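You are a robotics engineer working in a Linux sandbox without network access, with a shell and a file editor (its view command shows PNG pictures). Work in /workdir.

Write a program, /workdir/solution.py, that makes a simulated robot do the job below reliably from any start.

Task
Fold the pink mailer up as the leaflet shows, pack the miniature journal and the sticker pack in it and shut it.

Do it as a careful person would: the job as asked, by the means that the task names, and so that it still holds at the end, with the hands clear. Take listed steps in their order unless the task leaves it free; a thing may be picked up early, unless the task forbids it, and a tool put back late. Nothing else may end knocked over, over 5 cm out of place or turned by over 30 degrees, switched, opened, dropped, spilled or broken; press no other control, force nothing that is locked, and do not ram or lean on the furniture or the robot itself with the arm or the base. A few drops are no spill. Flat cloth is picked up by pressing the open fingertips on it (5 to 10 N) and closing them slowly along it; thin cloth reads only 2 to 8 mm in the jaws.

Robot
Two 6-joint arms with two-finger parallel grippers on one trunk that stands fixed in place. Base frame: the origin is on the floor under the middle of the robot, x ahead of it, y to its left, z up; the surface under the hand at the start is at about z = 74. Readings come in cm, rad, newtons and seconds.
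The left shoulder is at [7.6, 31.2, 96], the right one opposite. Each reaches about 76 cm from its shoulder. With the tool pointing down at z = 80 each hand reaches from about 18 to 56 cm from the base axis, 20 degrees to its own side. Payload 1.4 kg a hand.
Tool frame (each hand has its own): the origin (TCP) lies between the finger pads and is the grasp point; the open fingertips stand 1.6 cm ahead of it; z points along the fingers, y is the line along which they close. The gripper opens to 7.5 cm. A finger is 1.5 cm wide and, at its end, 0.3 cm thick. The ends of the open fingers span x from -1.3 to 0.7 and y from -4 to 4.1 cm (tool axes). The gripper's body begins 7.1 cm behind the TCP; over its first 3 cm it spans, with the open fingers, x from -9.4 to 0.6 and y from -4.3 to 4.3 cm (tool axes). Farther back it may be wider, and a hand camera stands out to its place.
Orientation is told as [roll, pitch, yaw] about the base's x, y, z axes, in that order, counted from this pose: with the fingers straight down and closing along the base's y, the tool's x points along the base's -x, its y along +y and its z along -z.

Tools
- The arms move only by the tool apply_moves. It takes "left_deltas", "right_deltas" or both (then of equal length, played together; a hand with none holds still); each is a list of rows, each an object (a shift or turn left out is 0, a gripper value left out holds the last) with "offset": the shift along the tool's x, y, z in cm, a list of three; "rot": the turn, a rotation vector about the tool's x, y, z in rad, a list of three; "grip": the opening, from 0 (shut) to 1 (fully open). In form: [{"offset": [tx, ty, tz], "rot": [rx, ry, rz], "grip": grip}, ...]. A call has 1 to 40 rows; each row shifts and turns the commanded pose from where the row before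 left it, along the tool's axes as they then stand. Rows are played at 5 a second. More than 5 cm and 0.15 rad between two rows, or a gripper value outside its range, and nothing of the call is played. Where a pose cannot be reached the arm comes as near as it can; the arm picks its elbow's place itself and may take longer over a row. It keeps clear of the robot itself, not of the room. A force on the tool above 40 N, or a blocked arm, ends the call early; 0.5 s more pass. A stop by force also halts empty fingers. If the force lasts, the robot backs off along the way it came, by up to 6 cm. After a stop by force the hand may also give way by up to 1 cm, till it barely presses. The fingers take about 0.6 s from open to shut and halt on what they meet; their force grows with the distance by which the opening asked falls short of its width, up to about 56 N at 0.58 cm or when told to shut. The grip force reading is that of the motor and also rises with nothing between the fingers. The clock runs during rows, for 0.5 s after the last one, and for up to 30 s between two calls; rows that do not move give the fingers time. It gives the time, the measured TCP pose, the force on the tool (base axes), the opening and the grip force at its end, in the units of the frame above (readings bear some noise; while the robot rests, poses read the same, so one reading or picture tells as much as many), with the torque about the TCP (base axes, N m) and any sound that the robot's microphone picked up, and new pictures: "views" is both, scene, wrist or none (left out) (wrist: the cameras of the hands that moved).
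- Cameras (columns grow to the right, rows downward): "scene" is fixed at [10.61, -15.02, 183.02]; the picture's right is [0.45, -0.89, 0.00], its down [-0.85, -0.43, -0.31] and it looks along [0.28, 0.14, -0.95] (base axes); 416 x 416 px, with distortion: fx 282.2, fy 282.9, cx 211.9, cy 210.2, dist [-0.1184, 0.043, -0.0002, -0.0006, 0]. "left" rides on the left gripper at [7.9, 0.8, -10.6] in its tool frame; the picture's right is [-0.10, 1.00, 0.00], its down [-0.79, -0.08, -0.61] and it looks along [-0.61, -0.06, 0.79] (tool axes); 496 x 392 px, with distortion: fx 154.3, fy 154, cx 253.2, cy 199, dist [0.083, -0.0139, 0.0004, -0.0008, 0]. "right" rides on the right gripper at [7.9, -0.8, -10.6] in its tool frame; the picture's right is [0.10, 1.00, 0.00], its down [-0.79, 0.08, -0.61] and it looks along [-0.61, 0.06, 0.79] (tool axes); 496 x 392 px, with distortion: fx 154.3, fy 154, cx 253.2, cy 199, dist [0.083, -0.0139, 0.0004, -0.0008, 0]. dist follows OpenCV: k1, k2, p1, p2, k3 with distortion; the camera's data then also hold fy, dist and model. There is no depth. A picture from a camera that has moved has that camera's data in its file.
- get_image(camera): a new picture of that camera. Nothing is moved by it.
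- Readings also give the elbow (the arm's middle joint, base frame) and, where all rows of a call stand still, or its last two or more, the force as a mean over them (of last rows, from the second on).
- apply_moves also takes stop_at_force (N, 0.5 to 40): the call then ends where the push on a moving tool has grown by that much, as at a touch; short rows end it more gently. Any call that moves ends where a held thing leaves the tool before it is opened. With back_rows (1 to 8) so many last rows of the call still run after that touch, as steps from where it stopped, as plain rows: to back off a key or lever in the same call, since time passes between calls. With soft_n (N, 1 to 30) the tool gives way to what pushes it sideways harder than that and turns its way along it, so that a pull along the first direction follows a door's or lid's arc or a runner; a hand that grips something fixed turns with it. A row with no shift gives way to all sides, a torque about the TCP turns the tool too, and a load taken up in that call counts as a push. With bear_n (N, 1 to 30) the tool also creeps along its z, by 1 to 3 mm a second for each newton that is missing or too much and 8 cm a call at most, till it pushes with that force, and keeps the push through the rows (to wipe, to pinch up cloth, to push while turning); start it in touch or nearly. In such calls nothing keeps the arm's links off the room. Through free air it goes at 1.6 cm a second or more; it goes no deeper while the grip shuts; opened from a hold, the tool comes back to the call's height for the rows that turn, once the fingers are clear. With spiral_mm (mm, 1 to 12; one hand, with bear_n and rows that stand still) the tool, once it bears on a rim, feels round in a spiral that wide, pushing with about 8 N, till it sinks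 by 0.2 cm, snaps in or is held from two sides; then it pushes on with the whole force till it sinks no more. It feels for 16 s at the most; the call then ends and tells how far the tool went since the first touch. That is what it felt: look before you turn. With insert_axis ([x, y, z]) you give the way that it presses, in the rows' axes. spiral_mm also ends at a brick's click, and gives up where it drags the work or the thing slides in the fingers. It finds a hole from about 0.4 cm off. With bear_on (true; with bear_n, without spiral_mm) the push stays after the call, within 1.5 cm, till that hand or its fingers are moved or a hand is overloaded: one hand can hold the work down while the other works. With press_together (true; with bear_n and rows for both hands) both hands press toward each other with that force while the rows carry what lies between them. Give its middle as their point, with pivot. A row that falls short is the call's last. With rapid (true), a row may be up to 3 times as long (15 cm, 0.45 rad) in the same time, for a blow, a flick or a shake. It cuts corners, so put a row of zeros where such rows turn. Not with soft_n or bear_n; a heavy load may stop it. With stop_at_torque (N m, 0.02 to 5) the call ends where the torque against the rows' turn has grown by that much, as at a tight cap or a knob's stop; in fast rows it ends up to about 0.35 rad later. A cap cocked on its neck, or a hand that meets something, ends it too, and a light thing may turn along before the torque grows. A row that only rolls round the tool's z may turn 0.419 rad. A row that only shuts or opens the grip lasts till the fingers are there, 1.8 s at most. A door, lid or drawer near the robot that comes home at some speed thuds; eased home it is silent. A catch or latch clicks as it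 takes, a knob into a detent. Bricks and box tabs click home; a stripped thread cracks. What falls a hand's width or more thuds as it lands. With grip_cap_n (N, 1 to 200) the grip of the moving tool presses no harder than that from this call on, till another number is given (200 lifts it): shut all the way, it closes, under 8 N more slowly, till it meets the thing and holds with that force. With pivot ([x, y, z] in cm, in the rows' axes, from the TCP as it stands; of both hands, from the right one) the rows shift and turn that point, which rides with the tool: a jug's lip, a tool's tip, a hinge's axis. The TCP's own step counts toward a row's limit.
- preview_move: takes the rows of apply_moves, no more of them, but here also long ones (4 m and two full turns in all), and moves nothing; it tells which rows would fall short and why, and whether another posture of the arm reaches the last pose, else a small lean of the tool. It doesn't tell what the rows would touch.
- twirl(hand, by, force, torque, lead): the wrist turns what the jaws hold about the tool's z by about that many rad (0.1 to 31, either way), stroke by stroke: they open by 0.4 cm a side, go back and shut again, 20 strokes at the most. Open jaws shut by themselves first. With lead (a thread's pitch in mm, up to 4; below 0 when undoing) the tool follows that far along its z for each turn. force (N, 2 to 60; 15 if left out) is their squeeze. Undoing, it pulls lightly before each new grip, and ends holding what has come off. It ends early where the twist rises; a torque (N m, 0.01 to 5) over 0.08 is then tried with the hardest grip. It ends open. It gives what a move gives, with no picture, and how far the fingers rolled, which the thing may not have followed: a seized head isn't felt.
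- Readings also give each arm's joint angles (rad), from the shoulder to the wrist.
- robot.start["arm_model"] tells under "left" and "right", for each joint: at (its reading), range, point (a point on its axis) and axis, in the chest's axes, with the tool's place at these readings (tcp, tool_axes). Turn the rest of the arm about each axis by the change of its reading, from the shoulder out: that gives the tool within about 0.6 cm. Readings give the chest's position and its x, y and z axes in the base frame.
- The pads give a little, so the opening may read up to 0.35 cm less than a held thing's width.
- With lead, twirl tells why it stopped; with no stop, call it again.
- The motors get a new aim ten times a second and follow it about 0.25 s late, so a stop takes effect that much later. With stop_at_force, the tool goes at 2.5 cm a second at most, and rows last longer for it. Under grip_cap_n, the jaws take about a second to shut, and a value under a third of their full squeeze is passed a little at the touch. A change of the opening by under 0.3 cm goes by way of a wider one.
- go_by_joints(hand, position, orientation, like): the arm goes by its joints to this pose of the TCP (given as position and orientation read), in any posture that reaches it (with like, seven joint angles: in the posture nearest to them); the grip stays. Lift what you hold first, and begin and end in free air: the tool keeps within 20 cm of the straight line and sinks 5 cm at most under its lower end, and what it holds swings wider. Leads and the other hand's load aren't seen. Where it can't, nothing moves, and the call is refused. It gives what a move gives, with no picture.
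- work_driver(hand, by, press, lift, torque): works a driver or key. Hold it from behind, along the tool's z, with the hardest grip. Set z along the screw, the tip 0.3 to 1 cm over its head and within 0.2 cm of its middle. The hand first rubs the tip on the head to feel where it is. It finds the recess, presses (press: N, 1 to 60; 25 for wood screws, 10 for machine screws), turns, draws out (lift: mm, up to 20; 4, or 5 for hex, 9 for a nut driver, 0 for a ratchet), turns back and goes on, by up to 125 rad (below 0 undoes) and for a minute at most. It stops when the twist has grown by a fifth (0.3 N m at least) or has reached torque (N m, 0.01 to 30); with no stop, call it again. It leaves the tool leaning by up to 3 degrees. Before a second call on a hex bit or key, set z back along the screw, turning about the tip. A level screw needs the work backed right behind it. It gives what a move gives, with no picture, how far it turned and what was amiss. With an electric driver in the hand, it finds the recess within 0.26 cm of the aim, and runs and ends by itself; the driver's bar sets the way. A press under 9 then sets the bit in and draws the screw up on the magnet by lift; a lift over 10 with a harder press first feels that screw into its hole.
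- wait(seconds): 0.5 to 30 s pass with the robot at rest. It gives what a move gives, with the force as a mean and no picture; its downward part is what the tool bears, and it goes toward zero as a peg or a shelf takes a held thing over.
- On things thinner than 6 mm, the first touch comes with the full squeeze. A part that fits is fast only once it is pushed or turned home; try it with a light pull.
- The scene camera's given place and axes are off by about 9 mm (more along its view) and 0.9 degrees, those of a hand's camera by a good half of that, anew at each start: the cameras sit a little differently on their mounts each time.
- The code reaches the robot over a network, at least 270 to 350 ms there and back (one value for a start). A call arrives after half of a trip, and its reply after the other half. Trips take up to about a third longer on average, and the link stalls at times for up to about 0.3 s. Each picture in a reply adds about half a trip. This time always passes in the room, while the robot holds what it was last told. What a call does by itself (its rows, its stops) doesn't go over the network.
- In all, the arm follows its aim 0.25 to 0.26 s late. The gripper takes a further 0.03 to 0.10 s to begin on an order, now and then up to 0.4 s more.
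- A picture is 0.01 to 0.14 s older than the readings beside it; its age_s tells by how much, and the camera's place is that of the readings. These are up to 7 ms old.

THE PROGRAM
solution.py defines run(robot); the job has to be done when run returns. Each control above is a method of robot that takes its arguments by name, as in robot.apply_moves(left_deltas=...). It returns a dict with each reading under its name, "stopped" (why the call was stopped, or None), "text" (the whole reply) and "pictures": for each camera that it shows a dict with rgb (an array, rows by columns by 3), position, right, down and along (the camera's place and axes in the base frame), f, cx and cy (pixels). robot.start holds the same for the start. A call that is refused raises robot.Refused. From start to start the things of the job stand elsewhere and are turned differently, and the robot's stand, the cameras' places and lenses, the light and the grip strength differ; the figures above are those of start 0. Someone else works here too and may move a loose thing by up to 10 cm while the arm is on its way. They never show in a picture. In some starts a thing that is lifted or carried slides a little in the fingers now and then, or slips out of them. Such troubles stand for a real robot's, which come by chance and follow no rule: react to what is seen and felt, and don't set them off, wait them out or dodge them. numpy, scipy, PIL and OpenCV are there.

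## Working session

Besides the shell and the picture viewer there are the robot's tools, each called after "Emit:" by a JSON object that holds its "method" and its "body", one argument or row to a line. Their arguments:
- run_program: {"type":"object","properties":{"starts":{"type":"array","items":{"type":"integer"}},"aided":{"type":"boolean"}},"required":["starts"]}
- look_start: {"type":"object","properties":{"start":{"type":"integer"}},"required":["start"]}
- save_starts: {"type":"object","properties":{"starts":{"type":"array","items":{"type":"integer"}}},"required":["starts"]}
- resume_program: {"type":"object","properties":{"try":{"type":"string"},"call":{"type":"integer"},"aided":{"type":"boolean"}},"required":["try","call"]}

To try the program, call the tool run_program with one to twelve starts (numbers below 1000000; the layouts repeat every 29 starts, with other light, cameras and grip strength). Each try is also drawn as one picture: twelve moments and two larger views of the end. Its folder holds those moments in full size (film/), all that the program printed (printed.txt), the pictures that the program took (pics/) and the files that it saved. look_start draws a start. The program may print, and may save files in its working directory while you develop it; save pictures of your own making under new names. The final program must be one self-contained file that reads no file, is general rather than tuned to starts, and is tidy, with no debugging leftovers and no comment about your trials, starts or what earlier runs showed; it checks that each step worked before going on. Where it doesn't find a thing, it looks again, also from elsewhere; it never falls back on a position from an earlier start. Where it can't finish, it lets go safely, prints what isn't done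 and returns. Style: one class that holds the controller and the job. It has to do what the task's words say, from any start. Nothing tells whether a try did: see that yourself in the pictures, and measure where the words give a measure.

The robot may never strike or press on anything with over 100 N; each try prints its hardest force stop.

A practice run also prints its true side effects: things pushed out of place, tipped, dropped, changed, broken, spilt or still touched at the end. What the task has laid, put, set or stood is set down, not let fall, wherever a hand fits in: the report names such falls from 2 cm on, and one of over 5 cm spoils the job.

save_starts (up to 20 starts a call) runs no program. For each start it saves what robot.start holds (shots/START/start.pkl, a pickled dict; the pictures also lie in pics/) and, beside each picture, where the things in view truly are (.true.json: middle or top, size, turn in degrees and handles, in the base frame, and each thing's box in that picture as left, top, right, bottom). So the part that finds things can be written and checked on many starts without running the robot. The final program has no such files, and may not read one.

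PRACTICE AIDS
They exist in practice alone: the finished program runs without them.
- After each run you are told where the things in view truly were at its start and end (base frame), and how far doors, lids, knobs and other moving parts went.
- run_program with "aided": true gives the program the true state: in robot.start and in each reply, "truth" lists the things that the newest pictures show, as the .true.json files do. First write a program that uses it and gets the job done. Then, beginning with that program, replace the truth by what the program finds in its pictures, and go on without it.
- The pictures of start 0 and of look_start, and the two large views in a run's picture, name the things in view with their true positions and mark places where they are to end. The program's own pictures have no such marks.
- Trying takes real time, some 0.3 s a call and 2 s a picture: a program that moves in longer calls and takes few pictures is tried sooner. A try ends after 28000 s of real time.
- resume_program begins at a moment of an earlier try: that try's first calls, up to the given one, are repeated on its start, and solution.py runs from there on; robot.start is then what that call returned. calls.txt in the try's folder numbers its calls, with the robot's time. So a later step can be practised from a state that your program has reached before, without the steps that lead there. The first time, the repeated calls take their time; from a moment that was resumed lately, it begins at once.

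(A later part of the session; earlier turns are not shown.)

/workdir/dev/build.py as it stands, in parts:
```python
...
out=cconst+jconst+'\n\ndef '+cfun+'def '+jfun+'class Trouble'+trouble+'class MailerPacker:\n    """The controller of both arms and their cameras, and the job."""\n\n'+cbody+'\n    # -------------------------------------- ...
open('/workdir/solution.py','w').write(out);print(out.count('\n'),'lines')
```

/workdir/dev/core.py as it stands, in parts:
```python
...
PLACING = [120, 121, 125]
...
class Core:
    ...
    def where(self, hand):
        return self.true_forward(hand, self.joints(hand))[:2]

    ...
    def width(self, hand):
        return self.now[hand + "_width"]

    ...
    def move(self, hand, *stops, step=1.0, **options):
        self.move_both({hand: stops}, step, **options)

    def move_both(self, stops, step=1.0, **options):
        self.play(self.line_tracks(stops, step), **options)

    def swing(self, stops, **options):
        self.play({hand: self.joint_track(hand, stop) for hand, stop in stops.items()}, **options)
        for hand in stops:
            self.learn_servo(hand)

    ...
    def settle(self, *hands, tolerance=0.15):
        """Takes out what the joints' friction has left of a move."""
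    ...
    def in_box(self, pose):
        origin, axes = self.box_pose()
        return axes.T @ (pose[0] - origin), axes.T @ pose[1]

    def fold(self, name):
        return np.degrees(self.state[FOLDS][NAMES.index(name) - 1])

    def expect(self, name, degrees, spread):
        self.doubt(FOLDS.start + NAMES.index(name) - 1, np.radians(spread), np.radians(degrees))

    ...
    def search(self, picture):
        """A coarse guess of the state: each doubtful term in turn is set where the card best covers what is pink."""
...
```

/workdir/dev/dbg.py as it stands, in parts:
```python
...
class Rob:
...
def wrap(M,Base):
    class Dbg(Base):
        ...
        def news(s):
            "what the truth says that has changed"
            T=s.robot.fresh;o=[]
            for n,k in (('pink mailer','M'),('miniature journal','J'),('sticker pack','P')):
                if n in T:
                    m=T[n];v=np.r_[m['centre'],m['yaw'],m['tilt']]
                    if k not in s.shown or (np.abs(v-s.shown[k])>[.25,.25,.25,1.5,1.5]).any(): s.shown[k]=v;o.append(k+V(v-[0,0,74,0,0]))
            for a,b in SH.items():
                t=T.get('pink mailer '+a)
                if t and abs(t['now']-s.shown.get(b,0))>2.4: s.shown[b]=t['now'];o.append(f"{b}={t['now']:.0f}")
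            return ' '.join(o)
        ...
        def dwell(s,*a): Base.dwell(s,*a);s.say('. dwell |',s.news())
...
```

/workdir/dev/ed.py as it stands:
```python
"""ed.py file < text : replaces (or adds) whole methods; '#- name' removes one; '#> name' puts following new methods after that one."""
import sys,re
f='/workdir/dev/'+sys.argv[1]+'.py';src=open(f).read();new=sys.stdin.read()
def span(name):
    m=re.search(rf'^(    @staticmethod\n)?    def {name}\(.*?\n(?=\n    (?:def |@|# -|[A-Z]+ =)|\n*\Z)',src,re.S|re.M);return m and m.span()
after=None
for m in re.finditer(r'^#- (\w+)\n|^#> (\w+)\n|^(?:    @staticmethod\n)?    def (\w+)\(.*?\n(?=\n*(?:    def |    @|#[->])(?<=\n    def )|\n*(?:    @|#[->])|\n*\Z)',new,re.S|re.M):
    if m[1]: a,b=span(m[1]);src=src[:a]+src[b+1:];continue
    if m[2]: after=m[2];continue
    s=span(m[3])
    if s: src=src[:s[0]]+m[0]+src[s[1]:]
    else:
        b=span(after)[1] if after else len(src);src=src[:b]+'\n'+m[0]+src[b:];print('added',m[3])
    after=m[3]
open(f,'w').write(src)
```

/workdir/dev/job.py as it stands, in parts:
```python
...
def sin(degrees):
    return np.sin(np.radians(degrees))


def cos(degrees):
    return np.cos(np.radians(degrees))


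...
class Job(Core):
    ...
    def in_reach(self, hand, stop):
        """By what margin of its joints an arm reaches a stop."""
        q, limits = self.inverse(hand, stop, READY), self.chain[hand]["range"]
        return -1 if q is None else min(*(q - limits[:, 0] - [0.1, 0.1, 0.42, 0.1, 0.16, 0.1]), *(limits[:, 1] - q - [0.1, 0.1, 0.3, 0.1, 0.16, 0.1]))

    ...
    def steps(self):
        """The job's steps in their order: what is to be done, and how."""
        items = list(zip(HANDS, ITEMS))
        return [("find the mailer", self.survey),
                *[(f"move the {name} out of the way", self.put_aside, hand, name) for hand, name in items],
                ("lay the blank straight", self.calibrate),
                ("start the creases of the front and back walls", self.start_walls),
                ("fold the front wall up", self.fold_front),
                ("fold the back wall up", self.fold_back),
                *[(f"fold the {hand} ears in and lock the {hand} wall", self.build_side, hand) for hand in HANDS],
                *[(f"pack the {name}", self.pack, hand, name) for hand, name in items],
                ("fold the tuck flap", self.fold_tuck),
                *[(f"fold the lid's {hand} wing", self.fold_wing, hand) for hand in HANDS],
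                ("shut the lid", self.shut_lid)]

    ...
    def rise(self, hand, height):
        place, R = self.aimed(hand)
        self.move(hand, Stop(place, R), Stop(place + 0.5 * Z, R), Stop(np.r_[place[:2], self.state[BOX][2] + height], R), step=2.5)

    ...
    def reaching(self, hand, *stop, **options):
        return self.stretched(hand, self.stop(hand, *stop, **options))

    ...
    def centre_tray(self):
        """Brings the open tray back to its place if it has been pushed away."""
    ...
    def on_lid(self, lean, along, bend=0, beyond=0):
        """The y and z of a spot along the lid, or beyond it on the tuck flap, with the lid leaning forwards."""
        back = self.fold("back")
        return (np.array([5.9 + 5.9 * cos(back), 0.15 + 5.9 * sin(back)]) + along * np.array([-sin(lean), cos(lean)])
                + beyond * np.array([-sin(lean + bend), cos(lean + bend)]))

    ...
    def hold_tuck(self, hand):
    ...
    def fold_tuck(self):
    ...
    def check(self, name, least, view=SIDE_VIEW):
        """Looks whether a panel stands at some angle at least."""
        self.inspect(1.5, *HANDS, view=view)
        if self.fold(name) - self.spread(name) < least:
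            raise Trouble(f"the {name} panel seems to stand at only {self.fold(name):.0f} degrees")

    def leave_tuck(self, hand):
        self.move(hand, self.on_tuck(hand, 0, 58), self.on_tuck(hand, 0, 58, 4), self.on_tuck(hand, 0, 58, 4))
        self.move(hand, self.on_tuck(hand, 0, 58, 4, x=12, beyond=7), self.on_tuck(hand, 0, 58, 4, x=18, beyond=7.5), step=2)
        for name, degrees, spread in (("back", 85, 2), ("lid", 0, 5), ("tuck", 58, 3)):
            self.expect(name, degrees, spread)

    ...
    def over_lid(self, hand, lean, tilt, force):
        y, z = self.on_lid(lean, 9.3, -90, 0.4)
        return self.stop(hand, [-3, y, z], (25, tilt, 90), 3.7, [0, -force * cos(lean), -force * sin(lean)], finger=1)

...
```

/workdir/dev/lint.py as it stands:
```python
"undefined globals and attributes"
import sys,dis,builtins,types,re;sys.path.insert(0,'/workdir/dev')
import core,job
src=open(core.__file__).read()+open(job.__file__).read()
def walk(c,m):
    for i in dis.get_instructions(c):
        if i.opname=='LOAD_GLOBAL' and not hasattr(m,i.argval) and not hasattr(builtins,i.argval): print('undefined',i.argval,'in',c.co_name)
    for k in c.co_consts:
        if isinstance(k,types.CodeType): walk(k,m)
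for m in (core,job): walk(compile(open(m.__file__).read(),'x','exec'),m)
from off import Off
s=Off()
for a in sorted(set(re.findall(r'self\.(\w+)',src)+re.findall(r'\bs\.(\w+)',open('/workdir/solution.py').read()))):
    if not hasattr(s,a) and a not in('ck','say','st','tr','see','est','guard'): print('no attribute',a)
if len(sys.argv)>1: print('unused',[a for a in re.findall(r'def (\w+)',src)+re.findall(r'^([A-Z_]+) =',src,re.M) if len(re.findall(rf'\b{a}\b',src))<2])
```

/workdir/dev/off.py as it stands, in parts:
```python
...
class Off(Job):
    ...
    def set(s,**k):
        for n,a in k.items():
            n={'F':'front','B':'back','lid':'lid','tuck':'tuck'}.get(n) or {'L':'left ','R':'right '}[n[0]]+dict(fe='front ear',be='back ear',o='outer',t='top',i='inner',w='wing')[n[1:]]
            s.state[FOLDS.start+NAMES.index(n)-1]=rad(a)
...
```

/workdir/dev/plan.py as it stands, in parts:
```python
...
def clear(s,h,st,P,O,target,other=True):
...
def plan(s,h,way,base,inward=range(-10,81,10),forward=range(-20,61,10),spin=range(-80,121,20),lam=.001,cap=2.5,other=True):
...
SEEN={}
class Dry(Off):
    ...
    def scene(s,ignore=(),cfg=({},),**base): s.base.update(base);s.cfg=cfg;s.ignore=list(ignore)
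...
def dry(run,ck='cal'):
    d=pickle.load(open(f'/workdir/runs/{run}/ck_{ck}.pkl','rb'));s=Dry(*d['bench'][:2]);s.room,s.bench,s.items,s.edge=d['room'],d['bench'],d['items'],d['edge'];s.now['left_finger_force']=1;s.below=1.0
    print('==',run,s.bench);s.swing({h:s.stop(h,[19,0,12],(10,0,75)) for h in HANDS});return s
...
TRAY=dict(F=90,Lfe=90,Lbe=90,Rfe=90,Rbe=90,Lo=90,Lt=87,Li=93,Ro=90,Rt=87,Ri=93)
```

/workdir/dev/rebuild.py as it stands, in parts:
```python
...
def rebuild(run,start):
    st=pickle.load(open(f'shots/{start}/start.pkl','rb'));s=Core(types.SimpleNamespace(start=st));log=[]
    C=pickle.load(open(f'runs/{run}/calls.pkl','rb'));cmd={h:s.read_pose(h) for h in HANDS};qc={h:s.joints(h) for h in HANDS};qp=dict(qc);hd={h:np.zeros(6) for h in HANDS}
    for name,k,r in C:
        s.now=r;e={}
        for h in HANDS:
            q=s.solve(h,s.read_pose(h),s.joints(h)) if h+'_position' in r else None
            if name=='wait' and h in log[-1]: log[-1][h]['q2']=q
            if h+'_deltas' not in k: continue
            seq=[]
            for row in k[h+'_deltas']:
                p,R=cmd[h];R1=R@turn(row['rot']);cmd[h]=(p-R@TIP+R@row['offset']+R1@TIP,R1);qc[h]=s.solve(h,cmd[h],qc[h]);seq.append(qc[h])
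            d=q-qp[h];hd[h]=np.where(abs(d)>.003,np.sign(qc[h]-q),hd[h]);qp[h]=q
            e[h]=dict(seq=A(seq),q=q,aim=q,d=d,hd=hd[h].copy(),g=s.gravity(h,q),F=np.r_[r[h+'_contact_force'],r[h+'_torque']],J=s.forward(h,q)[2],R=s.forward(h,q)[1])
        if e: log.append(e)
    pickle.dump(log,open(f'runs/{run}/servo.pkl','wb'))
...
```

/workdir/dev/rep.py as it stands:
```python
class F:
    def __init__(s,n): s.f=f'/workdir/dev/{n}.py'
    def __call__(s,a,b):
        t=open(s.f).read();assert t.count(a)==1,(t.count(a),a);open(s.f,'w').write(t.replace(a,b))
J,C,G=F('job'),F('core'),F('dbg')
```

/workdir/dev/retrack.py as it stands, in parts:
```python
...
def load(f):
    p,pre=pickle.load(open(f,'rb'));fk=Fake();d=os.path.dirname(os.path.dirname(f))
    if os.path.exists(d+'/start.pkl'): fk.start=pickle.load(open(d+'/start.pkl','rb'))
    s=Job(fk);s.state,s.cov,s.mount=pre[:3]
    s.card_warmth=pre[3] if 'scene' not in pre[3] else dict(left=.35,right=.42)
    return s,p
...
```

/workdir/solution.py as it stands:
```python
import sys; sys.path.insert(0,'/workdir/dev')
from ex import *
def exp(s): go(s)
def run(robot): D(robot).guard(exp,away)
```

```bash
cd /workdir; for s in 6 9 0 2 4 5 7; do echo == $s; W=130 dev/R 090_start$s "CK wingR" "shut_lid:844" | grep -E "shut_lid:8(38|4[13])" | sed -E 's/shut_lid:8.. //; s/ L\([^|]*/ /'; done
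```

```text
== 6
[423] R(-3.1 6.4 20.5) w4.45/0.1 | lid=3 tuck=62
[424] R(-2.9 5.3 19.3) e(0.1 -0.8 -0.2) f(0 0 -3) w4.45/0.1 | lid=9 tuck=70
[425] R(-2.9 3.2 18.2) e(0.1 -0.5 0.2) f(0 1 -5) w4.20/0.0 | B=89 lid=14 tuck=83
[426] R(-2.8 -0.1 16.1) e(0.2 -0.3 0.4) f(-2 4 -7) w3.70/0.1 | lid=29 tuck=92
[427] R(-2.7 -2.3 12.9) e(0.3 -0.8 -0.1) f(-2 6 -5) w3.59/0.9 | lid=49 tuc
[428] R(-2.8 -3.6 10.5) e(0.2 -0.9 -0.4) f(-2 7 -4) w3.59/1.2 | lid=63
[429] R(-3.3 -3.9 9.5) e(-0.3 -0.3 0.6) f(-2 9 -7) w3.84/0.1 | J(39.8 2.6 1
[430] R(-3.5 -5.3 9.2) e(-0.5 -1.0 0.1) f(-1 3 -5) w3.69/0.9 | lid=69 tuck=66
[431] R(-3.4 -5.4 9.1) e(-0.4 -0.6 -0.0) w3.69/0.1 | J(39.5 2.6 1.2 88.0 0.0) lid=74 tuck=57
[432] R(-3.2 -5.9 7.7) e(-0.2 -0.7 -0.2) f(1 0 -2) w3.69/0.3 | M(38.7 -0.3 0.1 -91.0 0.0) lid=83
[433] R(-3.1 -6.0 6.9) e(-0.1 -0.7 0.4) f(0 1 -9) w3.65/0.1 | P(38.6 -4.7 1.1 -86.0 0.0) lid=86 tuck=37
== 9
[438] R(-2.8 6.9 20.4) e(0.1 0.5 0.2) w4.51/0.1 | lid=3 tuck=62
[439] R(-2.8 6.1 19.4) f(0 -1 -3) w4.39/0.1 | lid=8 tuck=65
[440] R(-2.8 3.6 18.3) f(-1 1 -5) w4.11/0.0 | B=91 lid=13 tuck=79
[441] R(-2.7 0.8 16.7) e(0.3 0.5 1.0) f(-2 3 -7) w3.76/0.1 | lid=26 tuck=90
[442] R(-2.5 -2.2 13.3) e(0.5 -0.7 0.3) f(-3 7 -7) w3.66/0.3 | lid=49 tuck=97
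[443] R(-2.7 -3.7 9.9) e(0.3 -0.9 -0.9) f(0 4 0) w3.67/1.4 | lid=69 tuck=90
[444] R(-2.7 -4.2 8.2) e(0.3 -0.6 -0.7) f(0 4 0) w3.83/1.4 | M(39.2 0.5 0.1 -90.0 0.0) J(4
[445] R(-2.8 -5.1 8.9) e(0.2 -0.8 -0.2) f(-1 2 -4) w3.72/0.3 | M(38.7 0.5 0.1 -90.0 0.0) J(39.7 4.1 1.2 86.0 0.0) P(3
[446] R(-2.8 -4.9 8.8) w3.72/0.1 | tuck=57
[447] R(-2.7 -5.4 7.4) e(0.3 -0.2 -0.5) f(0 0 -2) w3.72/0.1 | J(39.4 4.0 1.2 87.0 0.0) lid=84
[448] R(-2.7 -5.4 6.8) e(0.3 -0.2 0.3) f(-2 1 -9) w3.71/0.0 | lid=86 tuck=40
== 0
[411] R(-2.8 6.7 20.4) w4.52/0.1 | lid=3 tuck=63
[412] R(-2.8 5.7 19.2) e(0.2 -0.4 -0.3) f(0 -1 -3) w4.38/0.0 | lid=9 tuck=74
[413] R(-2.7 3.3 17.8) e(0.3 -0.3 -0.2) f(0 0 -4) w4.12/0.0 | B=89 lid=13 tuck=89
[414] R(-2.7 0.1 15.8) f(-1 2 -5) w3.68/0.1 | lid=28 tuck=98
[415] R(-2.5 -2.0 12.9) e(0.5 -0.4 -0.2) f(-1 4 -4) w3.56/0.1 | lid=46 tuck=106
[416] R(-2.6 -3.1 10.4) e(0.4 -0.4 -0.4) f(0 4 -2) w3.56/1.5 | lid=56
[417] R(-2.7 -3.1 9.1) e(0.3 0.5 0.2) f(0 3 -2) w4.12/1.4 | lid=60 tuck=114
[418] R(-3.0 -4.3 9.4) f(-1 0 -3) w3.72/0.2 | M(37.8 0.1 0.1 -88.0 0.0) J(39.0 3.7 1.2 88.0 0.0) P(38.4 -3.2 1.1 -85.
[419] R(-3.3 -4.2 9.4) e(-0.3 0.6 0.2) f(0 -1 -2) w3.70/0.3 | lid=68
[420] R(-3.1 -4.8 7.5) f(1 -1 -2) w3.70/0.4 | lid=82 tuck=96
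[421] R(-2.7 -5.3 6.2) e(0.3 -0.1 -0.3) f(0 0 -6) w3.68/0.1 | M(37.2 -0.3 0.1 -87.0 0.0) J(38.4 3.3 1.2 89.0 0.0) P(3
== 2
[437] R(-3.0 7.4 20.2) e(0.0 0.5 -0.0) w4.50/0.0 | tuck=64
[438] R(-3.0 5.8 19.1) e(0.0 -0.3 -0.4) f(0 -1 -2) w4.31/0.2 | lid=8 tuck=76
[439] R(-2.9 3.6 18.0) f(0 0 -4) w4.09/0.0 | B=88 lid=13 tuck=89
[440] R(-2.9 0.7 16.3) e(0.1 0.4 0.7) f(-1 2 -6) w3.69/0.1 | B=91 lid=24 tuck=100
[441] R(-2.8 -1.7 13.1) f(-1 4 -4) w3.60/0.6 | lid=41 tuck=110
[442] R(-3.0 -2.4 11.1) e(0.0 0.4 0.3) f(-1 4 -4) w3.66/4.3 | lid=48 tuck=116
[443] R(-3.2 -3.2 9.0) e(-0.2 0.3 0.1) f(0 3 -2) w3.84/1.1 | lid=62 tuck=111
[444] R(-3.2 -4.1 9.1) w4.00/1.6 | M(37.1 -1.3 0.1 -93.0 0.0) J(38.1 2.1 1.2 86.0 0.0) P(37.2 -5.0 1.1 -91.0 0.0) tuc
[445] R(-3.3 -4.2 9.2) e(-0.3 0.5 0.0) f(0 -1 -2) w3.69/0.1 | lid=70
[446] R(-3.1 -4.8 7.5) e(-0.1 0.3 -0.4) w3.69/0.2 | M(36.6 -1.3 0.1 -92.0 0.0) J(37.7 2.1 1.2 86.0 0.0) P(36.9 -5.1 1
[447] R(-3.0 -5.0 6.2) e(-0.0 0.3 -0.3) f(0 0 -6) w3.66/0.0 | lid=91 tuck=88
== 4
[424] R(-3.2 7.0 20.7) e(-0.2 0.2 0.5) w4.53/0.0 | tuck=62
[425] R(-3.0 5.5 19.2) e(0.0 -0.7 -0.3) f(0 -1 -3) w4.40/0.1 | lid=7 tuck=80
[426] R(-3.0 3.3 17.9) e(0.0 -0.3 -0.1) f(0 0 -4) w4.10/0.0 | B=88 lid=12 tuck=93
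[427] R(-3.0 0.9 16.6) e(-0.0 0.7 0.9) f(-1 1 -6) w3.75/0.1 | B=91 lid=20 tuck=104
[428] R(-3.0 -0.8 14.2) e(-0.0 0.7 1.1) f(-1 3 -6) w3.62/0.0 | lid=30 tuc
[429] R(-3.1 -2.8 11.1) f(0 4 -4) w3.60/1.8 | lid=50
[430] R(-3.3 -2.3 10.2) e(-0.3 1.2 1.3) f(0 2 -3) w3.62/2.2 | tuck=130
[432] R(-3.3 -4.3 9.2) e(-0.3 -0.0 0.0) f(0 0 -2) w4.05/2.2
[433] R(-3.3 -4.4 9.3) f(0 -1 -2) w3.70/0.5 | lid=70 tuck=104
[434] R(-3.2 -4.8 8.0) f(0 -1 -3) w3.70/0.4 | lid=79 tuck=99
[435] R(-3.0 -5.1 6.3) f(0 0 -6) w3.70/0.0 | lid=91 tuck=89
== 5
[435] R(-3.1 7.7 20.7) e(-0.1 0.4 0.4) w4.63/0.0 | tuck=63
[436] R(-3.0 5.7 19.2) e(0.0 -0.4 -0.3) f(0 0 -3) w4.32/0.1 | lid=5 tuck=82
[437] R(-3.0 3.1 17.7) e(0.0 -0.5 -0.4) f(0 0 -3) w4.10/0.0 | B=88 lid=12 tuck=95
[438] R(-3.0 0.7 16.2) e(0.0 0.5 0.5) f(0 1 -5) w3.75/0.0 | B=90 lid=21 tuck=104
[439] R(-3.0 -0.9 13.9) e(0.0 0.6 0.9) f(-1 3 -5) w3.65/0.7 | lid=30 tuck=117
[440] R(-3.0 -1.5 12.4) e(0.0 1.2 1.6) f(-1 3 -4) w3.65/0.5 | lid=38 tuck=125
[441] R(-3.0 -2.0 10.5) e(-0.0 1.5 1.6) f(0 1 -3) w3.82/2.6 | lid=47 tuck=130
[442] R(-3.0 -4.1 9.1) w3.75/3.2 | M(40.6 0.0 0.1 -90.0 0.0) J(41.6 3.2 1.2 89.0 0.0) P(40.9 -3.3 1.1 91.0 0.0) lid=6
[444] R(-3.0 -4.5 9.5) f(0 -2 -1) w3.70/0.3
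[445] R(-3.0 -5.0 7.9) w3.70/0.0 | lid=79 tuck=99
[446] R(-2.9 -5.1 6.2) e(0.1 0.2 -0.3) f(1 -1 -4) w3.70/0.3 | lid=91 tuck=89
== 7
[423] R(-3.0 7.1 20.5) e(0.0 0.5 0.3) w4.54/0.1 | tuck=64
[424] R(-2.8 5.9 19.1) e(0.2 -0.2 -0.4) f(0 -1 -3) w4.32/0.0 | lid=7 tuck=78
[425] R(-2.9 3.3 17.8) f(0 0 -4) w4.10/0.0 | B=89 lid=13 tuck=92
[426] R(-2.7 0.4 16.1) e(0.3 0.1 0.4) f(-1 2 -5) w3.74/0.0 | lid=27 tuck=99
[427] R(-2.6 -2.0 12.9) e(0.4 -0.5 -0.1) f(-1 5 -4) w3.65/1.2 | lid=48 tuck=108
[428] R(-2.7 -2.3 11.1) e(0.3 0.5 0.2) f(-1 3 -3) w3.58/0.9 | tuck=120
[429] R(-2.8 -2.4 9.9) e(0.2 1.1 1.0) f(-1 2 -3) w3.81/1.7 | lid=53 tuck=126
[430] R(-3.1 -3.5 9.8) e(-0.1 0.8 0.7) f(0 -2 -3) w3.55/4.4 | B=91 lid=58 tuck=116
[431] R(-3.1 -4.2 9.5) e(-0.1 0.5 0.3) f(0 -1 -3) w3.74/0.5 | M(39.0 -0.1 0.1 -90.0 0.0) J(40.1 3.1 1.2 87.0 0.0) P(3
[432] R(-3.0 -4.8 7.7) f(0 -1 -2) w3.74/0.5 | lid=81 tuck=97
[433] R(-2.8 -5.1 6.2) e(0.2 0.1 -0.3) f(0 0 -6) w3.71/0.1 | M(38.7 -0.3 0.1 -90.0 0.0) J(39.8 2.9 1.2 87.0 0.0) lid=
```

```bash
cd /workdir; ls runs/090_start3 runs/090_start3/film; grep -E "CK (tuck|wingL|wingR)" runs/090_start*/log.txt | sed -E "s/.*start//; s/log.txt://; s/ t .*real [0-9]+//; s/ [JP]\([^)]*\)//g; s/ [LR](be|fe|o|t|i)=[0-9]+//g"
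```

```text
runs/090_start3:
calls.pkl
calls.txt
ck_asideJ.pkl
ck_asideP.pkl
ck_back.pkl
ck_cal.pkl
ck_front.pkl
ck_packJ.pkl
ck_packP.pkl
ck_sideL.pkl
ck_sideR.pkl
ck_start.pkl
ck_survey.pkl
ck_tuck.pkl
ck_wingL.pkl
ck_wingR.pkl
film
film.png
log.txt
ov
pics
printed.txt
solution.py
start.pkl

runs/090_start3/film:
00_0s.png
01_42s.png
02_98s.png
03_143s.png
04_212s.png
05_304s.png
06_480s.png
07_670s.png
08_831s.png
09_974s.png
10_1199s.png
11_1385s.png
0/[368] CK tuck M(39.2 0.2 0.1 -89.0 0.0) Lw=13
0/[387] CK wingL M(38.6 -0.4 0.1 -91.0 0.0) Lw=97
0/[406] CK wingR M(38.1 0.1 0.1 -89.0 0.0) Lw=97 Rw=99
2/[394] CK tuck M(39.3 -1.6 0.1 -93.0 0.0) Lw=14
2/[413] CK wingL M(38.2 -1.9 0.1 -94.0 0.0) Lw=97
2/[432] CK wingR M(37.4 -1.3 0.1 -92.0 0.0) Lw=97 Rw=98
3/[398] CK tuck M(39.3 -0.4 0.1 -90.0 0.0) Lw=14
3/[417] CK wingL M(37.4 -0.7 0.1 -92.0 0.0) Lw=94
3/[436] CK wingR M(36.2 -0.2 0.1 -90.0 0.0) Lw=94 Rw=94
4/[370] CK tuck M(38.7 -0.7 0.1 -92.0 0.0) F=90 Lw=14
4/[389] CK wingL M(37.6 -1.2 0.1 -94.0 0.0) Lw=98
4/[408] CK wingR M(36.5 -0.4 0.1 -92.0 0.0) Lw=98 Rw=98
5/[381] CK tuck M(41.3 -0.2 0.1 -91.0 0.0) Lw=13
5/[400] CK wingL M(39.6 -0.6 0.1 -92.0 0.0) Lw=94
5/[419] CK wingR M(38.3 -0.1 0.1 -90.0 0.0) Lw=94 Rw=96
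6/[380] CK tuck M(39.8 0.1 0.1 -90.0 0.0) Lw=13
6/[399] CK wingL M(39.4 -0.7 0.1 -92.0 0.0) Lw=98
6/[418] CK wingR M(39.0 -0.3 0.1 -91.0 0.0) Lw=98 Rw=102
7/[369] CK tuck M(39.6 0.0 0.1 -91.0 0.0) Lw=13
7/[388] CK wingL M(38.3 -0.6 0.1 -93.0 0.0) Lw=97
7/[407] CK wingR M(37.3 0.0 0.1 -91.0 0.0) Lw=97 Rw=98
9/[395] CK tuck M(40.6 0.3 0.1 -90.0 0.0) Lw=13
9/[414] CK wingL M(39.6 -0.1 0.1 -91.0 0.0) Lw=96
9/[433] CK wingR M(38.9 0.4 0.1 -90.0 0.0) Lw=96 Rw=101
```

```bash
cd /workdir; cat > dev/tk.py <<'E'
"""tk.py run... : where the fingertip lies on the tuck flap in shut_lid, from the log"""
import sys,re,pickle,numpy as np
sys.path.insert(0,'/workdir/dev')
from job import *
class R: pass
for run in sys.argv[1:]:
    d=f'/workdir/runs/{run}';m=re.search(r"runs/(\w+)/ck_(\w+)",open(d+'/solution.py').read())
    ck=pickle.load(open(f'/workdir/runs/{m[1]}/ck_{m[2]}.pkl' if m else d+'/ck_wingR.pkl','rb'));n0=ck['_n'] if m else 0
    r=R();r.start=ck['_start'];s=Job(r);s.__dict__.update(ck);calls=pickle.load(open(d+'/calls.pkl','rb'));o=[]
    for l in open(d+'/log.txt'):
        if 'TROUBLE' in l and 'shut_lid' in l: break
        if re.search(r'(shut_lid|insist|bend_tuck)\S* R\(-[1-4]',l):
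            n=int(l[1:l.index(']')]);s.now=calls[n-n0-1][2];T={t['name']:t for t in s.now['truth']}
            try: B,L,b=[T['pink mailer '+k]['now'] for k in('back wall','lid','tuck flap')];M=T['pink mailer']
            except KeyError: continue
            if not o: M0=M['centre'][0];x0=float(re.findall(r'track.* \(([\d.]+) ',''.join(x for x in open(d+'/log.txt') if int(x[1:x.index(']')])<n)) [-1]) if 'track' in ''.join(x for x in open(d+'/log.txt') if int(x[1:x.index(']')])<n) else s.state[120]
            p,Q=s.where('right');w=s.width('right');tips=[p+k*Q[:,1]*w/2 for k in(1,-1)];tips.sort(key=lambda a:a[0])
            t,u=[np.array([a[0]-x0-(M['centre'][0]-M0),a[2]-s.state[122]]) for a in tips]
            s.expect('back',B,1);L+=B-90;c=s.on_lid(L,11.45);e=np.array([-sin(L+b),cos(L+b)]);nn=np.array([cos(L+b),sin(L+b)])
            o.append(f'L{L:.0f} b{b:.0f} s{(t-c)@e:.1f} o{(t-c)@nn:.1f} u{(u-c)@[cos(L),sin(L)]:.1f}')
    print(run,' | '.join(o[1:]))
E
python3 dev/tk.py 090_start{3,6,9,0,2,4,5,7}
```

```text
090_start3 L-7 b62 s3.5 o0.6 u1.2 | L4 b73 s2.1 o0.5 u2.3 | L12 b86 s1.9 o0.4 u2.2 | L27 b96 s1.9 o0.3 u1.8 | L49 b105 s1.7 o0.0 u1.8 | L56 b107 s3.0 o-0.1 u0.5 | L58 b118 s3.8 o-0.0 u0.3 | L67 b83 s2.4 o0.1 u0.4 | L74 b66 s0.9 o0.9 u0.5 | L85 b66 s0.2 o1.3 u0.4 | L87 b47 s0.6 o1.1 u0.2
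090_start6 L-2 b62 s3.1 o0.7 u1.7 | L5 b70 s2.1 o0.5 u2.5 | L13 b83 s2.0 o0.5 u2.3 | L30 b92 s1.8 o0.3 u1.8 | L50 b98 s1.6 o0.0 u1.8 | L64 b97 s1.9 o0.1 u1.3 | L64 b98 s3.2 o-0.0 u0.4 | L70 b66 s2.3 o0.1 u0.5 | L75 b57 s1.1 o1.1 u0.6 | L84 b57 s0.5 o1.5 u0.5 | L88 b37 s1.1 o1.3 u0.3
090_start9 L-3 b62 s2.8 o0.8 u2.0 | L4 b65 s1.5 o0.7 u3.1 | L13 b79 s1.3 o0.4 u2.9 | L27 b90 s1.2 o0.2 u2.5 | L50 b97 s1.2 o-0.0 u2.2 | L70 b90 s1.2 o-0.1 u1.7 | L80 b82 s1.3 o-0.0 u1.6 | L74 b65 s1.6 o0.1 u0.9 | L75 b57 s0.9 o0.4 u0.4 | L85 b57 s0.3 o1.0 u0.3 | L88 b40 s0.6 o0.9 u0.1
090_start0 L-2 b63 s3.0 o0.6 u1.7 | L3 b74 s2.3 o0.5 u2.1 | L12 b89 s2.2 o0.3 u1.9 | L29 b98 s2.2 o0.2 u1.5 | L47 b106 s2.1 o0.0 u1.4 | L57 b108 s3.1 o0.1 u0.3 | L61 b114 s4.0 o0.2 u0.2 | L64 b102 s2.6 o0.3 u0.2 | L69 b102 s1.0 o0.4 u0.3 | L83 b96 s-0.2 o0.5 u0.3 | L92 b88 s-0.6 o0.5 u0.2
090_start2 L-5 b64 s2.7 o0.6 u1.9 | L3 b76 s2.2 o0.5 u2.1 | L11 b89 s2.1 o0.3 u2.0 | L25 b100 s1.9 o0.3 u1.7 | L42 b110 s2.6 o0.1 u1.0 | L50 b116 s3.6 o0.0 u0.4 | L64 b111 s3.4 o0.0 u0.4 | L66 b104 s2.5 o0.4 u0.5 | L71 b103 s0.6 o0.3 u0.5 | L84 b96 s-0.3 o0.1 u0.5 | L92 b88 s-0.7 o0.3 u0.3
090_start4 L-6 b62 s3.5 o0.6 u1.3 | L2 b80 s2.7 o0.5 u1.6 | L10 b93 s2.6 o0.5 u1.5 | L21 b104 s2.5 o0.5 u1.2 | L31 b116 s3.4 o0.3 u0.4 | L51 b116 s3.5 o0.3 u0.2 | L52 b130 s4.3 o0.3 u0.1 | L65 b106 s2.7 o0.3 u0.4 | L71 b104 s0.6 o0.4 u0.5 | L81 b99 s-0.2 o0.3 u0.5 | L92 b89 s-0.8 o0.3 u0.4
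090_start5 L-8 b63 s3.4 o0.6 u1.2 | L-1 b82 s2.9 o0.5 u1.3 | L10 b95 s2.8 o0.4 u1.3 | L22 b104 s2.8 o0.4 u0.9 | L31 b117 s3.8 o0.4 u0.1 | L39 b125 s4.1 o0.4 u0.1 | L48 b130 s4.7 o0.5 u-0.0 | L65 b107 s2.7 o0.3 u0.2 | L68 b104 s1.1 o0.3 u0.4 | L80 b99 s0.1 o0.2 u0.4 | L92 b89 s-0.6 o0.2 u0.3
090_start7 L-5 b64 s3.2 o0.6 u1.5 | L1 b78 s2.3 o0.5 u2.0 | L12 b92 s2.2 o0.3 u1.9 | L27 b99 s2.1 o0.3 u1.6 | L48 b108 s1.9 o0.1 u1.6 | L50 b120 s3.7 o0.2 u0.2 | L54 b126 s4.4 o0.3 u0.0 | L60 b116 s2.9 o0.3 u0.2 | L68 b105 s1.0 o0.4 u0.3 | L82 b97 s-0.1 o0.3 u0.4 | L92 b89 s-0.6 o0.3 u0.2
```

```bash
cd /workdir; python3 dev/ed.py job <<'E'
    def on_tuck(self, hand, lean, bend, opening=0.0, force=0, x=5.8, beyond=3.3):
        y, z = self.on_lid(lean, 11.45, bend, beyond)
        return self.stop(hand, [x, y, z], (np.interp(lean + bend, [80, 105], [45, 68]), max(lean + bend, 0), 90), opening, -force * Z)

    def round_corner(self, hand, lean, bend, beyond, tilt, gap=0.0, force=(0, 0), off=0.0):
        """One fingertip on the tuck flap, the other over the lid."""
        corner, jaws = self.on_lid(lean, 11.45), np.array([cos(tilt), sin(tilt)])
        normal, up = np.array([cos(lean + bend), sin(lean + bend)]), np.array([cos(lean), sin(lean)])
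        tip = self.on_lid(lean, 11.45, bend, beyond) + (0.2 + off) * normal
        opening = gap + max((corner - tip) @ jaws + 0.2, ((corner - tip) @ up + 0.2) / (jaws @ up))
        return self.stop(hand, [-3, *(tip + jaws * opening / 2)], (25, tilt, 90), opening, [0, *force])

#> over_lid
    def raise_lid(self):
        """Stands the lid up again after its flap has missed the front wall."""
        def on_top(z, force=0):
            return self.stop("left", [9.1, -4.3, z], (55, 0, 0), 0, -force * Z)

        self.swing({"left": self.stop("left", [17, -4.3, 10], (55, 0, 0))})
        self.move("left", on_top(7.5), on_top(6.2), on_top(6.2, 12))
        self.hold_tuck("right")
        lean, bend = self.lean(), self.fold("tuck")
        for name, degrees, spread in (("back", 85, 3), ("lid", 15, 20), ("tuck", 58, 10)):
            self.expect(name, degrees, spread)
        for u in np.linspace(0.2, 1, 5):
            self.move("right", self.on_tuck("right", lean - (lean + 45) * u, bend + (110 - bend) * u))
        self.dwell()
        self.move("right", self.on_tuck("right", -25, 85), self.on_tuck("right", -5, 60))
        self.move("left", on_top(6.2), on_top(8), self.stop("left", [17, -4.3, 10], (55, 0, 0)))
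        self.leave_tuck("right")
        self.expect("lid", 10, 15)
        self.centre_tray()

    def bend_tuck(self):
        """Brings the lid down with its flap bent in behind the front wall, while the left hand braces the back wall."""
        lag = np.zeros(3)
        for back, *pose in SHUTTING:
            self.expect("back", back, 2)
            stop, brace = self.round_corner("right", *pose), self.brace("left", force=np.interp(pose[0], [0, 45], [0, 2.5]))
            for _ in range(3):
                self.move_both({"right": [stop._replace(place=stop.place + lag)], "left": [brace]}, step=0.5)
                miss = stop.place - self.where("right")[0]
                lag = np.clip(lag + 0.7 * miss, -2, 2)
                if np.linalg.norm(miss) < 0.45:
                    break

    def shut_lid(self):
        h = "right"
        self.centre_tray()
        if self.lean() > 15:
            self.raise_lid()
        self.move("left", self.stop("left", [21, 4, 9], (50, 0, 0)), self.brace("left", 17, 2.5), self.brace("left", gap=1.5), step=2)
        self.move("left", self.brace("left", gap=0.3), step=0.4)
        start = self.lean(), self.fold("tuck"), 4.3, 20
        above = self.round_corner(h, *start, 1.3, off=1)
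        self.swing({h: self.stop(h, [17, 1, 22], (25, 25, 60), 5)})
        self.move(h, above._replace(place=above.place + 3 * Z), step=2)
        self.move(h, above)
        self.settle(h, tolerance=0.25)
        self.expect("lid", 40, 30)
        self.bend_tuck()
        for pose in ((73, 20, 2), (76, 0, 2), (83, -3, 3), (90, -3, 7)):
            self.move(h, self.over_lid(h, *pose), step=0.5)
        self.move("left", self.brace("left"), self.brace("left", gap=1.5), self.brace("left", 17, 2.5), self.stop("left", [21, 4, 9], (50, 0, 0)), step=1.5)
        self.dwell()
        self.rise(h, 17)
        self.move(h, self.stop(h, [16, -3, 17], (15, 0, 80)), step=2.5)
        for name, degrees, spread in (("back", 88, 3), ("lid", 75, 25), ("tuck", 75, 15)):
            self.expect(name, degrees, spread)
        self.check("lid", 79, LID_VIEW)
E
cd dev; python3 - <<'E'
from rep import *
J("""

def sin(degrees):""","""
# Rows for shutting: the back wall's fold, the lid's lean, the flap's bend, how far along the flap the fingertip lies,
# the hand's tilt, the other finger's gap to the lid, and the push.
SHUTTING = [(84, -1, 76, 4.1, 20, 0.8, (0.8, -2.8)), (87, 7, 90, 3.9, 20, 0.5, (0.5, -3.5)), (90, 20, 103, 3.7, 25, 0.2, (1.8, -3.7)),
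            (90, 36, 113, 3.5, 30, 0, (2.8, -4)), (90, 50, 115, 3.4, 36, 0, (3, -3.5)), (90, 60, 114, 3.2, 42, 0, (2.8, -3)),
            (90, 66, 110, 3, 42, 0, (2.6, -3)), (90, 70, 105, 2.8, 38, 0, (2, -2.5))]


def sin(degrees):""")
E
cd ..; python3 dev/lint.py; cat > /tmp/d3.py <<'E'
import sys;sys.path.insert(0,'/workdir/dev')
from plan import *
import plan
for run,x in(('090_start3',37),('090_start9',41)):
    plan.SEEN.clear()
    s=dry(run,'survey');s.failures=0
    s.bench[:2]=x,0;s.state[PLACING]=s.bench
    s.scene(('tuck','lid','left wing','right wing'),**TRAY,B=90,Lw=95,Rw=95,lid=54,tuck=50);s.set(**s.base)
    try: s.raise_lid()
    except Trouble as e: print('T',e)
    s.scene(('tuck','lid','back','left wing','right wing'),lid=0,tuck=58);s.set(**s.base)
    s.where=s.aimed
    try: s.shut_lid()
    except Trouble as e: print('T',e)
for back,*p in SHUTTING: st=s.round_corner('right',*p);print(s.in_box(st)[0].round(1),round(st.opening,2))
for p in ((54,50),(54,40),(35,62),(15,74),(-5,86),(-25,98),(-45,110)): print(p,round(s.in_reach('right',s.on_tuck('right',*p)),2),round(s.in_reach('right',s.on_tuck('right',*p,x=13,beyond=7)),2))
E
python3 /tmp/d3.py
```

```text
added raise_lid
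added bend_tuck
== 090_start3 [39.    2.   -1.57]
<module>:9/raise_lid:840 l left top:tip 0.1 @[-9.1 -4.3  6.2]
T the right hand cannot reach [ 30.  -15.1  87.5]
<module>:13/shut_lid:872 l left top:tip 0.9 @[-10.6  -3.3   6.5]
<module>:13/shut_lid:873 l left outer:fing 0.4 @[-3.5  6.9  4. ]
<module>:13/shut_lid:883 r front:tip 0.9 @[-3.  -4.1  8.3]
== 090_start9 [42.    2.   -1.57]
<module>:9/raise_lid:840 l left top:tip 0.1 @[-9.1 -4.3  6.2]
T the right hand cannot reach [ 31.5 -13.5  85.6]
<module>:13/shut_lid:872 l left top:tip 0.9 @[-10.6  -3.3   6.5]
<module>:13/shut_lid:873 l left outer:fing 0.4 @[-3.5  6.9  4. ]
<module>:13/shut_lid:883 r front:tip 0.9 @[-3.  -4.1  8.3]
[-3.   4.6 19.6] 5.22
[-3.   2.8 17.9] 4.71
[-3.   0.6 15.8] 4.09
[-3.  -1.3 13.3] 3.52
[-3.  -2.5 11.2] 3.47
[-3.  -3.3  9.7] 3.37
[-3.  -3.7  8.9] 3.38
[-3.  -3.9  8.3] 3.49
(54, 50) -1 -1
(54, 40) -1 -1
(35, 62) -1 -1
(15, 74) -1 -1
(-5, 86) -0.02 -1
(-25, 98) 0.24 -0.01
(-45, 110) 0.42 0.19
```

```bash
cd /workdir; cat > /tmp/d4.py <<'E'
import sys;sys.path.insert(0,'/workdir/dev')
from plan import *
s=dry('090_start3','survey');s.bench[:2]=38.5,0;s.state[PLACING]=s.bench;s.set(B=90)
print(s.chain['right']['range'].T)
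for p in ((54,50),(35,62),(15,74),(-5,86)):
  y,z=s.on_lid(p[0],11.45,p[1],3.3)
  for dev in (0,-20,-35):
    print(p,dev,[(i,sp,round(m,2)) for sp in (90,-90) for i in range(20,101,10) if (m:=s.in_reach('right',s.stop('right',[5.8,y,z],(i,sum(p)+dev,sp))))>-.1])
E
python3 /tmp/d4.py | sed 's/np.float64//g'
```

```text
== 090_start3 [39.    2.   -1.57]
[[-2.58 -1.54  0.03 -1.54  0.03 -2.06]
 [ 3.02  2.06  3.05  1.54  3.11  2.06]]
(54, 50) 0 []
(54, 50) -20 []
(54, 50) -35 [(20, 90, (-0.03))]
(35, 62) 0 []
(35, 62) -20 [(20, 90, (-0.02))]
(35, 62) -35 [(20, 90, (0.08)), (30, 90, (-0.04)), (50, -90, (-0.1)), (60, -90, (-0.0)), (70, -90, (0.05)), (80, -90, (-0.02))]
(15, 74) 0 [(90, -90, (-0.03))]
(15, 74) -20 [(20, 90, (0.1)), (30, 90, (-0.0)), (40, 90, (-0.08)), (70, 90, (-0.05)), (80, 90, (-0.03)), (20, -90, (-0.09)), (30, -90, (-0.09)), (40, -90, (-0.06)), (50, -90, (0.02)), (60, -90, (0.12)), (70, -90, (0.15)), (80, -90, (0.12))]
(15, 74) -35 [(20, 90, (0.28)), (30, 90, (0.16)), (40, 90, (0.08)), (50, 90, (0.03)), (60, 90, (0.01)), (70, 90, (0.03)), (80, 90, (0.08)), (20, -90, (0.04)), (30, -90, (0.04)), (40, -90, (0.05)), (50, -90, (0.09)), (60, -90, (0.17)), (70, -90, (0.17)), (80, -90, (0.08))]
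(-5, 86) 0 [(20, 90, (0.13)), (30, 90, (0.03)), (20, -90, (-0.02)), (50, -90, (-0.01)), (60, -90, (0.04)), (70, -90, (0.09)), (80, -90, (0.12)), (90, -90, (-0.05))]
(-5, 86) -20 [(20, 90, (0.29)), (30, 90, (0.2)), (40, 90, (0.13)), (50, 90, (0.1)), (60, 90, (0.1)), (70, 90, (0.14)), (80, 90, (0.2)), (90, 90, (-0.03)), (20, -90, (0.13)), (30, -90, (0.12)), (40, -90, (0.15)), (50, -90, (0.22)), (60, -90, (0.24)), (70, -90, (0.23)), (80, -90, (0.12))]
(-5, 86) -35 [(20, 90, (0.52)), (30, 90, (0.41)), (40, 90, (0.33)), (50, 90, (0.27)), (60, 90, (0.25)), (70, 90, (0.26)), (80, 90, (0.18)), (90, 90, (-0.02)), (20, -90, (0.05)), (30, -90, (0.11)), (40, -90, (0.15)), (50, -90, (0.17)), (60, -90, (0.18)), (70, -90, (0.15)), (80, -90, (0.04))]
```

```bash
cd /workdir; python3 dev/ed.py job <<'E'
    def on_tuck(self, hand, lean, bend, opening=0.0, force=0, x=5.8, beyond=3.3):
        y, z = self.on_lid(lean, 11.45, bend, beyond)
        return self.stop(hand, [x, y, z], (45, max(lean + bend, 0), 90), opening, -force * Z)

    def raise_lid(self):
        """Stands the lid up again, by a finger under its flap, after the flap has missed the front wall."""
        def on_top(x, z, force=0):
            return self.stop("left", [x, -4.3, z], (55, 0, 0), 0, -force * Z)

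        def under(lean, x=6, force=0):
            return self.reaching("right", [x, *self.on_lid(lean, 11.45, 75, 3.2)], (60, 20, 90), 0, [0, force * cos(lean), force * sin(lean)])

        lean = self.lean() + 4
        for name, degrees, spread in (("back", 87, 3), ("lid", 15, 20), ("tuck", 50, 12)):
            self.expect(name, degrees, spread)
        self.swing({"left": on_top(17, 10), "right": under(lean, 17)})
        self.move("left", on_top(9.1, 7.5), on_top(9.1, 6.2), on_top(9.1, 6.2, 14))
        self.move("right", under(lean), *[under(a, force=1.5) for a in np.linspace(lean - 15, -45, 6)])
        self.dwell()
        self.move("right", under(-20), under(0), under(15), under(15, 17), step=1.5)
        self.move("left", on_top(9.1, 6.2), on_top(9.1, 8), on_top(17, 10))
        self.fold_tuck()
E
python3 /tmp/d3.py | grep -E "==|raise|^T"
dev/X 090_start9 wingR ,away <<E
def exp(s): s.failures=0;s.shut_lid();s.ck('shut')
E
grep "CK wingR" runs/090_start{9,3,6,5}/log.txt | cut -c1-50
```

```text
== 090_start3 [39.    2.   -1.57]
<module>:9/raise_lid:846 l left top:tip 0.1 @[-9.1 -4.3  6.2]
:9/raise_lid:851/fold_tuck:750/hold_front:595 l front:tip -0.0 @[-5.  -5.9  2.6]
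T the right hand cannot reach [ 29.9 -15.   87.4]
== 090_start9 [42.    2.   -1.57]
<module>:9/raise_lid:846 l left top:tip 0.1 @[-9.1 -4.3  6.2]
:9/raise_lid:851/fold_tuck:750/hold_front:595 l front:tip -0.0 @[-5.  -5.9  2.6]
T the right hand cannot reach [ 33.5 -14.7  87.1]
runs/090_start9/log.txt:[433] CK wingR t 1074.1 re
runs/090_start3/log.txt:[436] CK wingR t 1049.0 re
runs/090_start6/log.txt:[418] CK wingR t 1010.6 re
runs/090_start5/log.txt:[419] CK wingR t 1031.7 re
```

Emit:
{"method": "resume_program", "body": {
  "try": "090_start9",
  "call": 433,
  "aided": true
}}

```text
start 9: the program ran to its end; ended at 1158 s after 34 calls; force stops 0; side effects: none; picture: runs/091_start9/film.png
truly, at the start (base frame, cm): pink mailer middle [48.7, -9.7, 74.1], turned -124.0 degrees; miniature journal middle [43.1, 18.1, 74.9], turned 102.0 degrees; pink mailer inside top [49.0, -9.9, 74.3], turned -124.0 degrees; sticker pack middle [43.5, -37.1, 74.8], turned -142.0 degrees; pink mailer front wall middle [41.4, -4.7, 74.1], turned to 0.0 degrees (shut 90.0, open 0.0); pink mailer right front ear middle [34.7, -14.8, 74.1], turned to -0.0 degrees (shut 90.0, open 0.0); pink mailer right wall top middle [39.7, -23.0, 74.1], turned to 0.0 degrees (shut 90.0, open 0.0); pink mailer right inner wall middle [37.9, -25.7, 74.1], turned to 0.0 degrees (shut 90.0, open 0.0); pink mailer right outer wall middle [41.5, -20.3, 74.1], turned to -0.0 degrees (shut 90.0, open 0.0); pink mailer left front ear middle [48.2, 5.3, 74.1], turned to -0.0 degrees (shut 90.0, open 0.0); pink mailer right back ear middle [49.1, -24.6, 74.1], turned to 0.0 degrees (shut 90.0, open 0.0); pink mailer left outer wall middle [55.8, 1.0, 74.1], turned to -0.0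 degrees (shut 90.0, open 0.0); pink mailer left wall top middle [57.7, 3.7, 74.1], turned to 0.0 degrees (shut 90.0, open 0.0); pink mailer back wall middle [56.0, -14.6, 74.1], turned to -0.0 degrees (shut 90.0, open 0.0); pink mailer left inner wall middle [59.5, 6.4, 74.1], turned to 0.0 degrees (shut 90.0, open 0.0); pink mailer right lid wing middle [57.2, -28.6, 74.1], turned to 0.0 degrees (shut 90.0, open 0.0)
truly, at the end (base frame, cm): pink mailer middle [38.4, 0.6, 74.1], turned -89.0 degrees; pink mailer right wall top middle [38.5, -9.0, 80.1], turned to 88.9 degrees (shut 90.0, open 0.0); pink mailer left wall top middle [38.3, 10.1, 80.1], turned to 81.1 degrees (shut 90.0, open 0.0); pink mailer right outer wall middle [38.5, -9.3, 77.1], turned to 89.5 degrees (shut 90.0, open 0.0); pink mailer left outer wall middle [38.3, 10.4, 77.1], turned to 89.6 degrees (shut 90.0, open 0.0); pink mailer right inner wall middle [38.5, -8.6, 77.2], turned to 90.4 degrees (shut 90.0, open 0.0); pink mailer left inner wall middle [38.3, 9.7, 77.3], turned to 98.1 degrees (shut 90.0, open 0.0)
truly, parts that move: pink mailer front wall turns from 90 (shut) to 0 (open) degrees: 0 at the start, -0.1 to 141.1 on the way, 89 at the end; pink mailer right front ear turns from 90 (shut) to 0 (open) degrees: -0 at the start, -13.1 to 139.7 on the way, 89.5 at the end; pink mailer right wall top turns from 90 (shut) to 0 (open) degrees: 0 at the start, 0 to 90.6 on the way, 88.9 at the end; pink mailer right inner wall turns from 90 (shut) to 0 (open) degrees: 0 at the start, 0 to 109.5 on the way, 90.4 at the end; pink mailer right outer wall turns from 90 (shut) to 0 (open) degrees: -0 at the start, -0.1 to 90.5 on the way, 89.5 at the end; pink mailer left front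 ear turns from 90 (shut) to 0 (open) degrees: -0 at the start, -13.1 to 139.3 on the way, 89.5 at the end; pink mailer right back ear turns from 90 (shut) to 0 (open) degrees: 0 at the start, -9.6 to 165.6 on the way, 89.5 at the end; pink mailer left outer wall turns from 90 (shut) to 0 (open) degrees: -0 at the start, -0.3 to 90.4 on the way, 89.6 at the end
```

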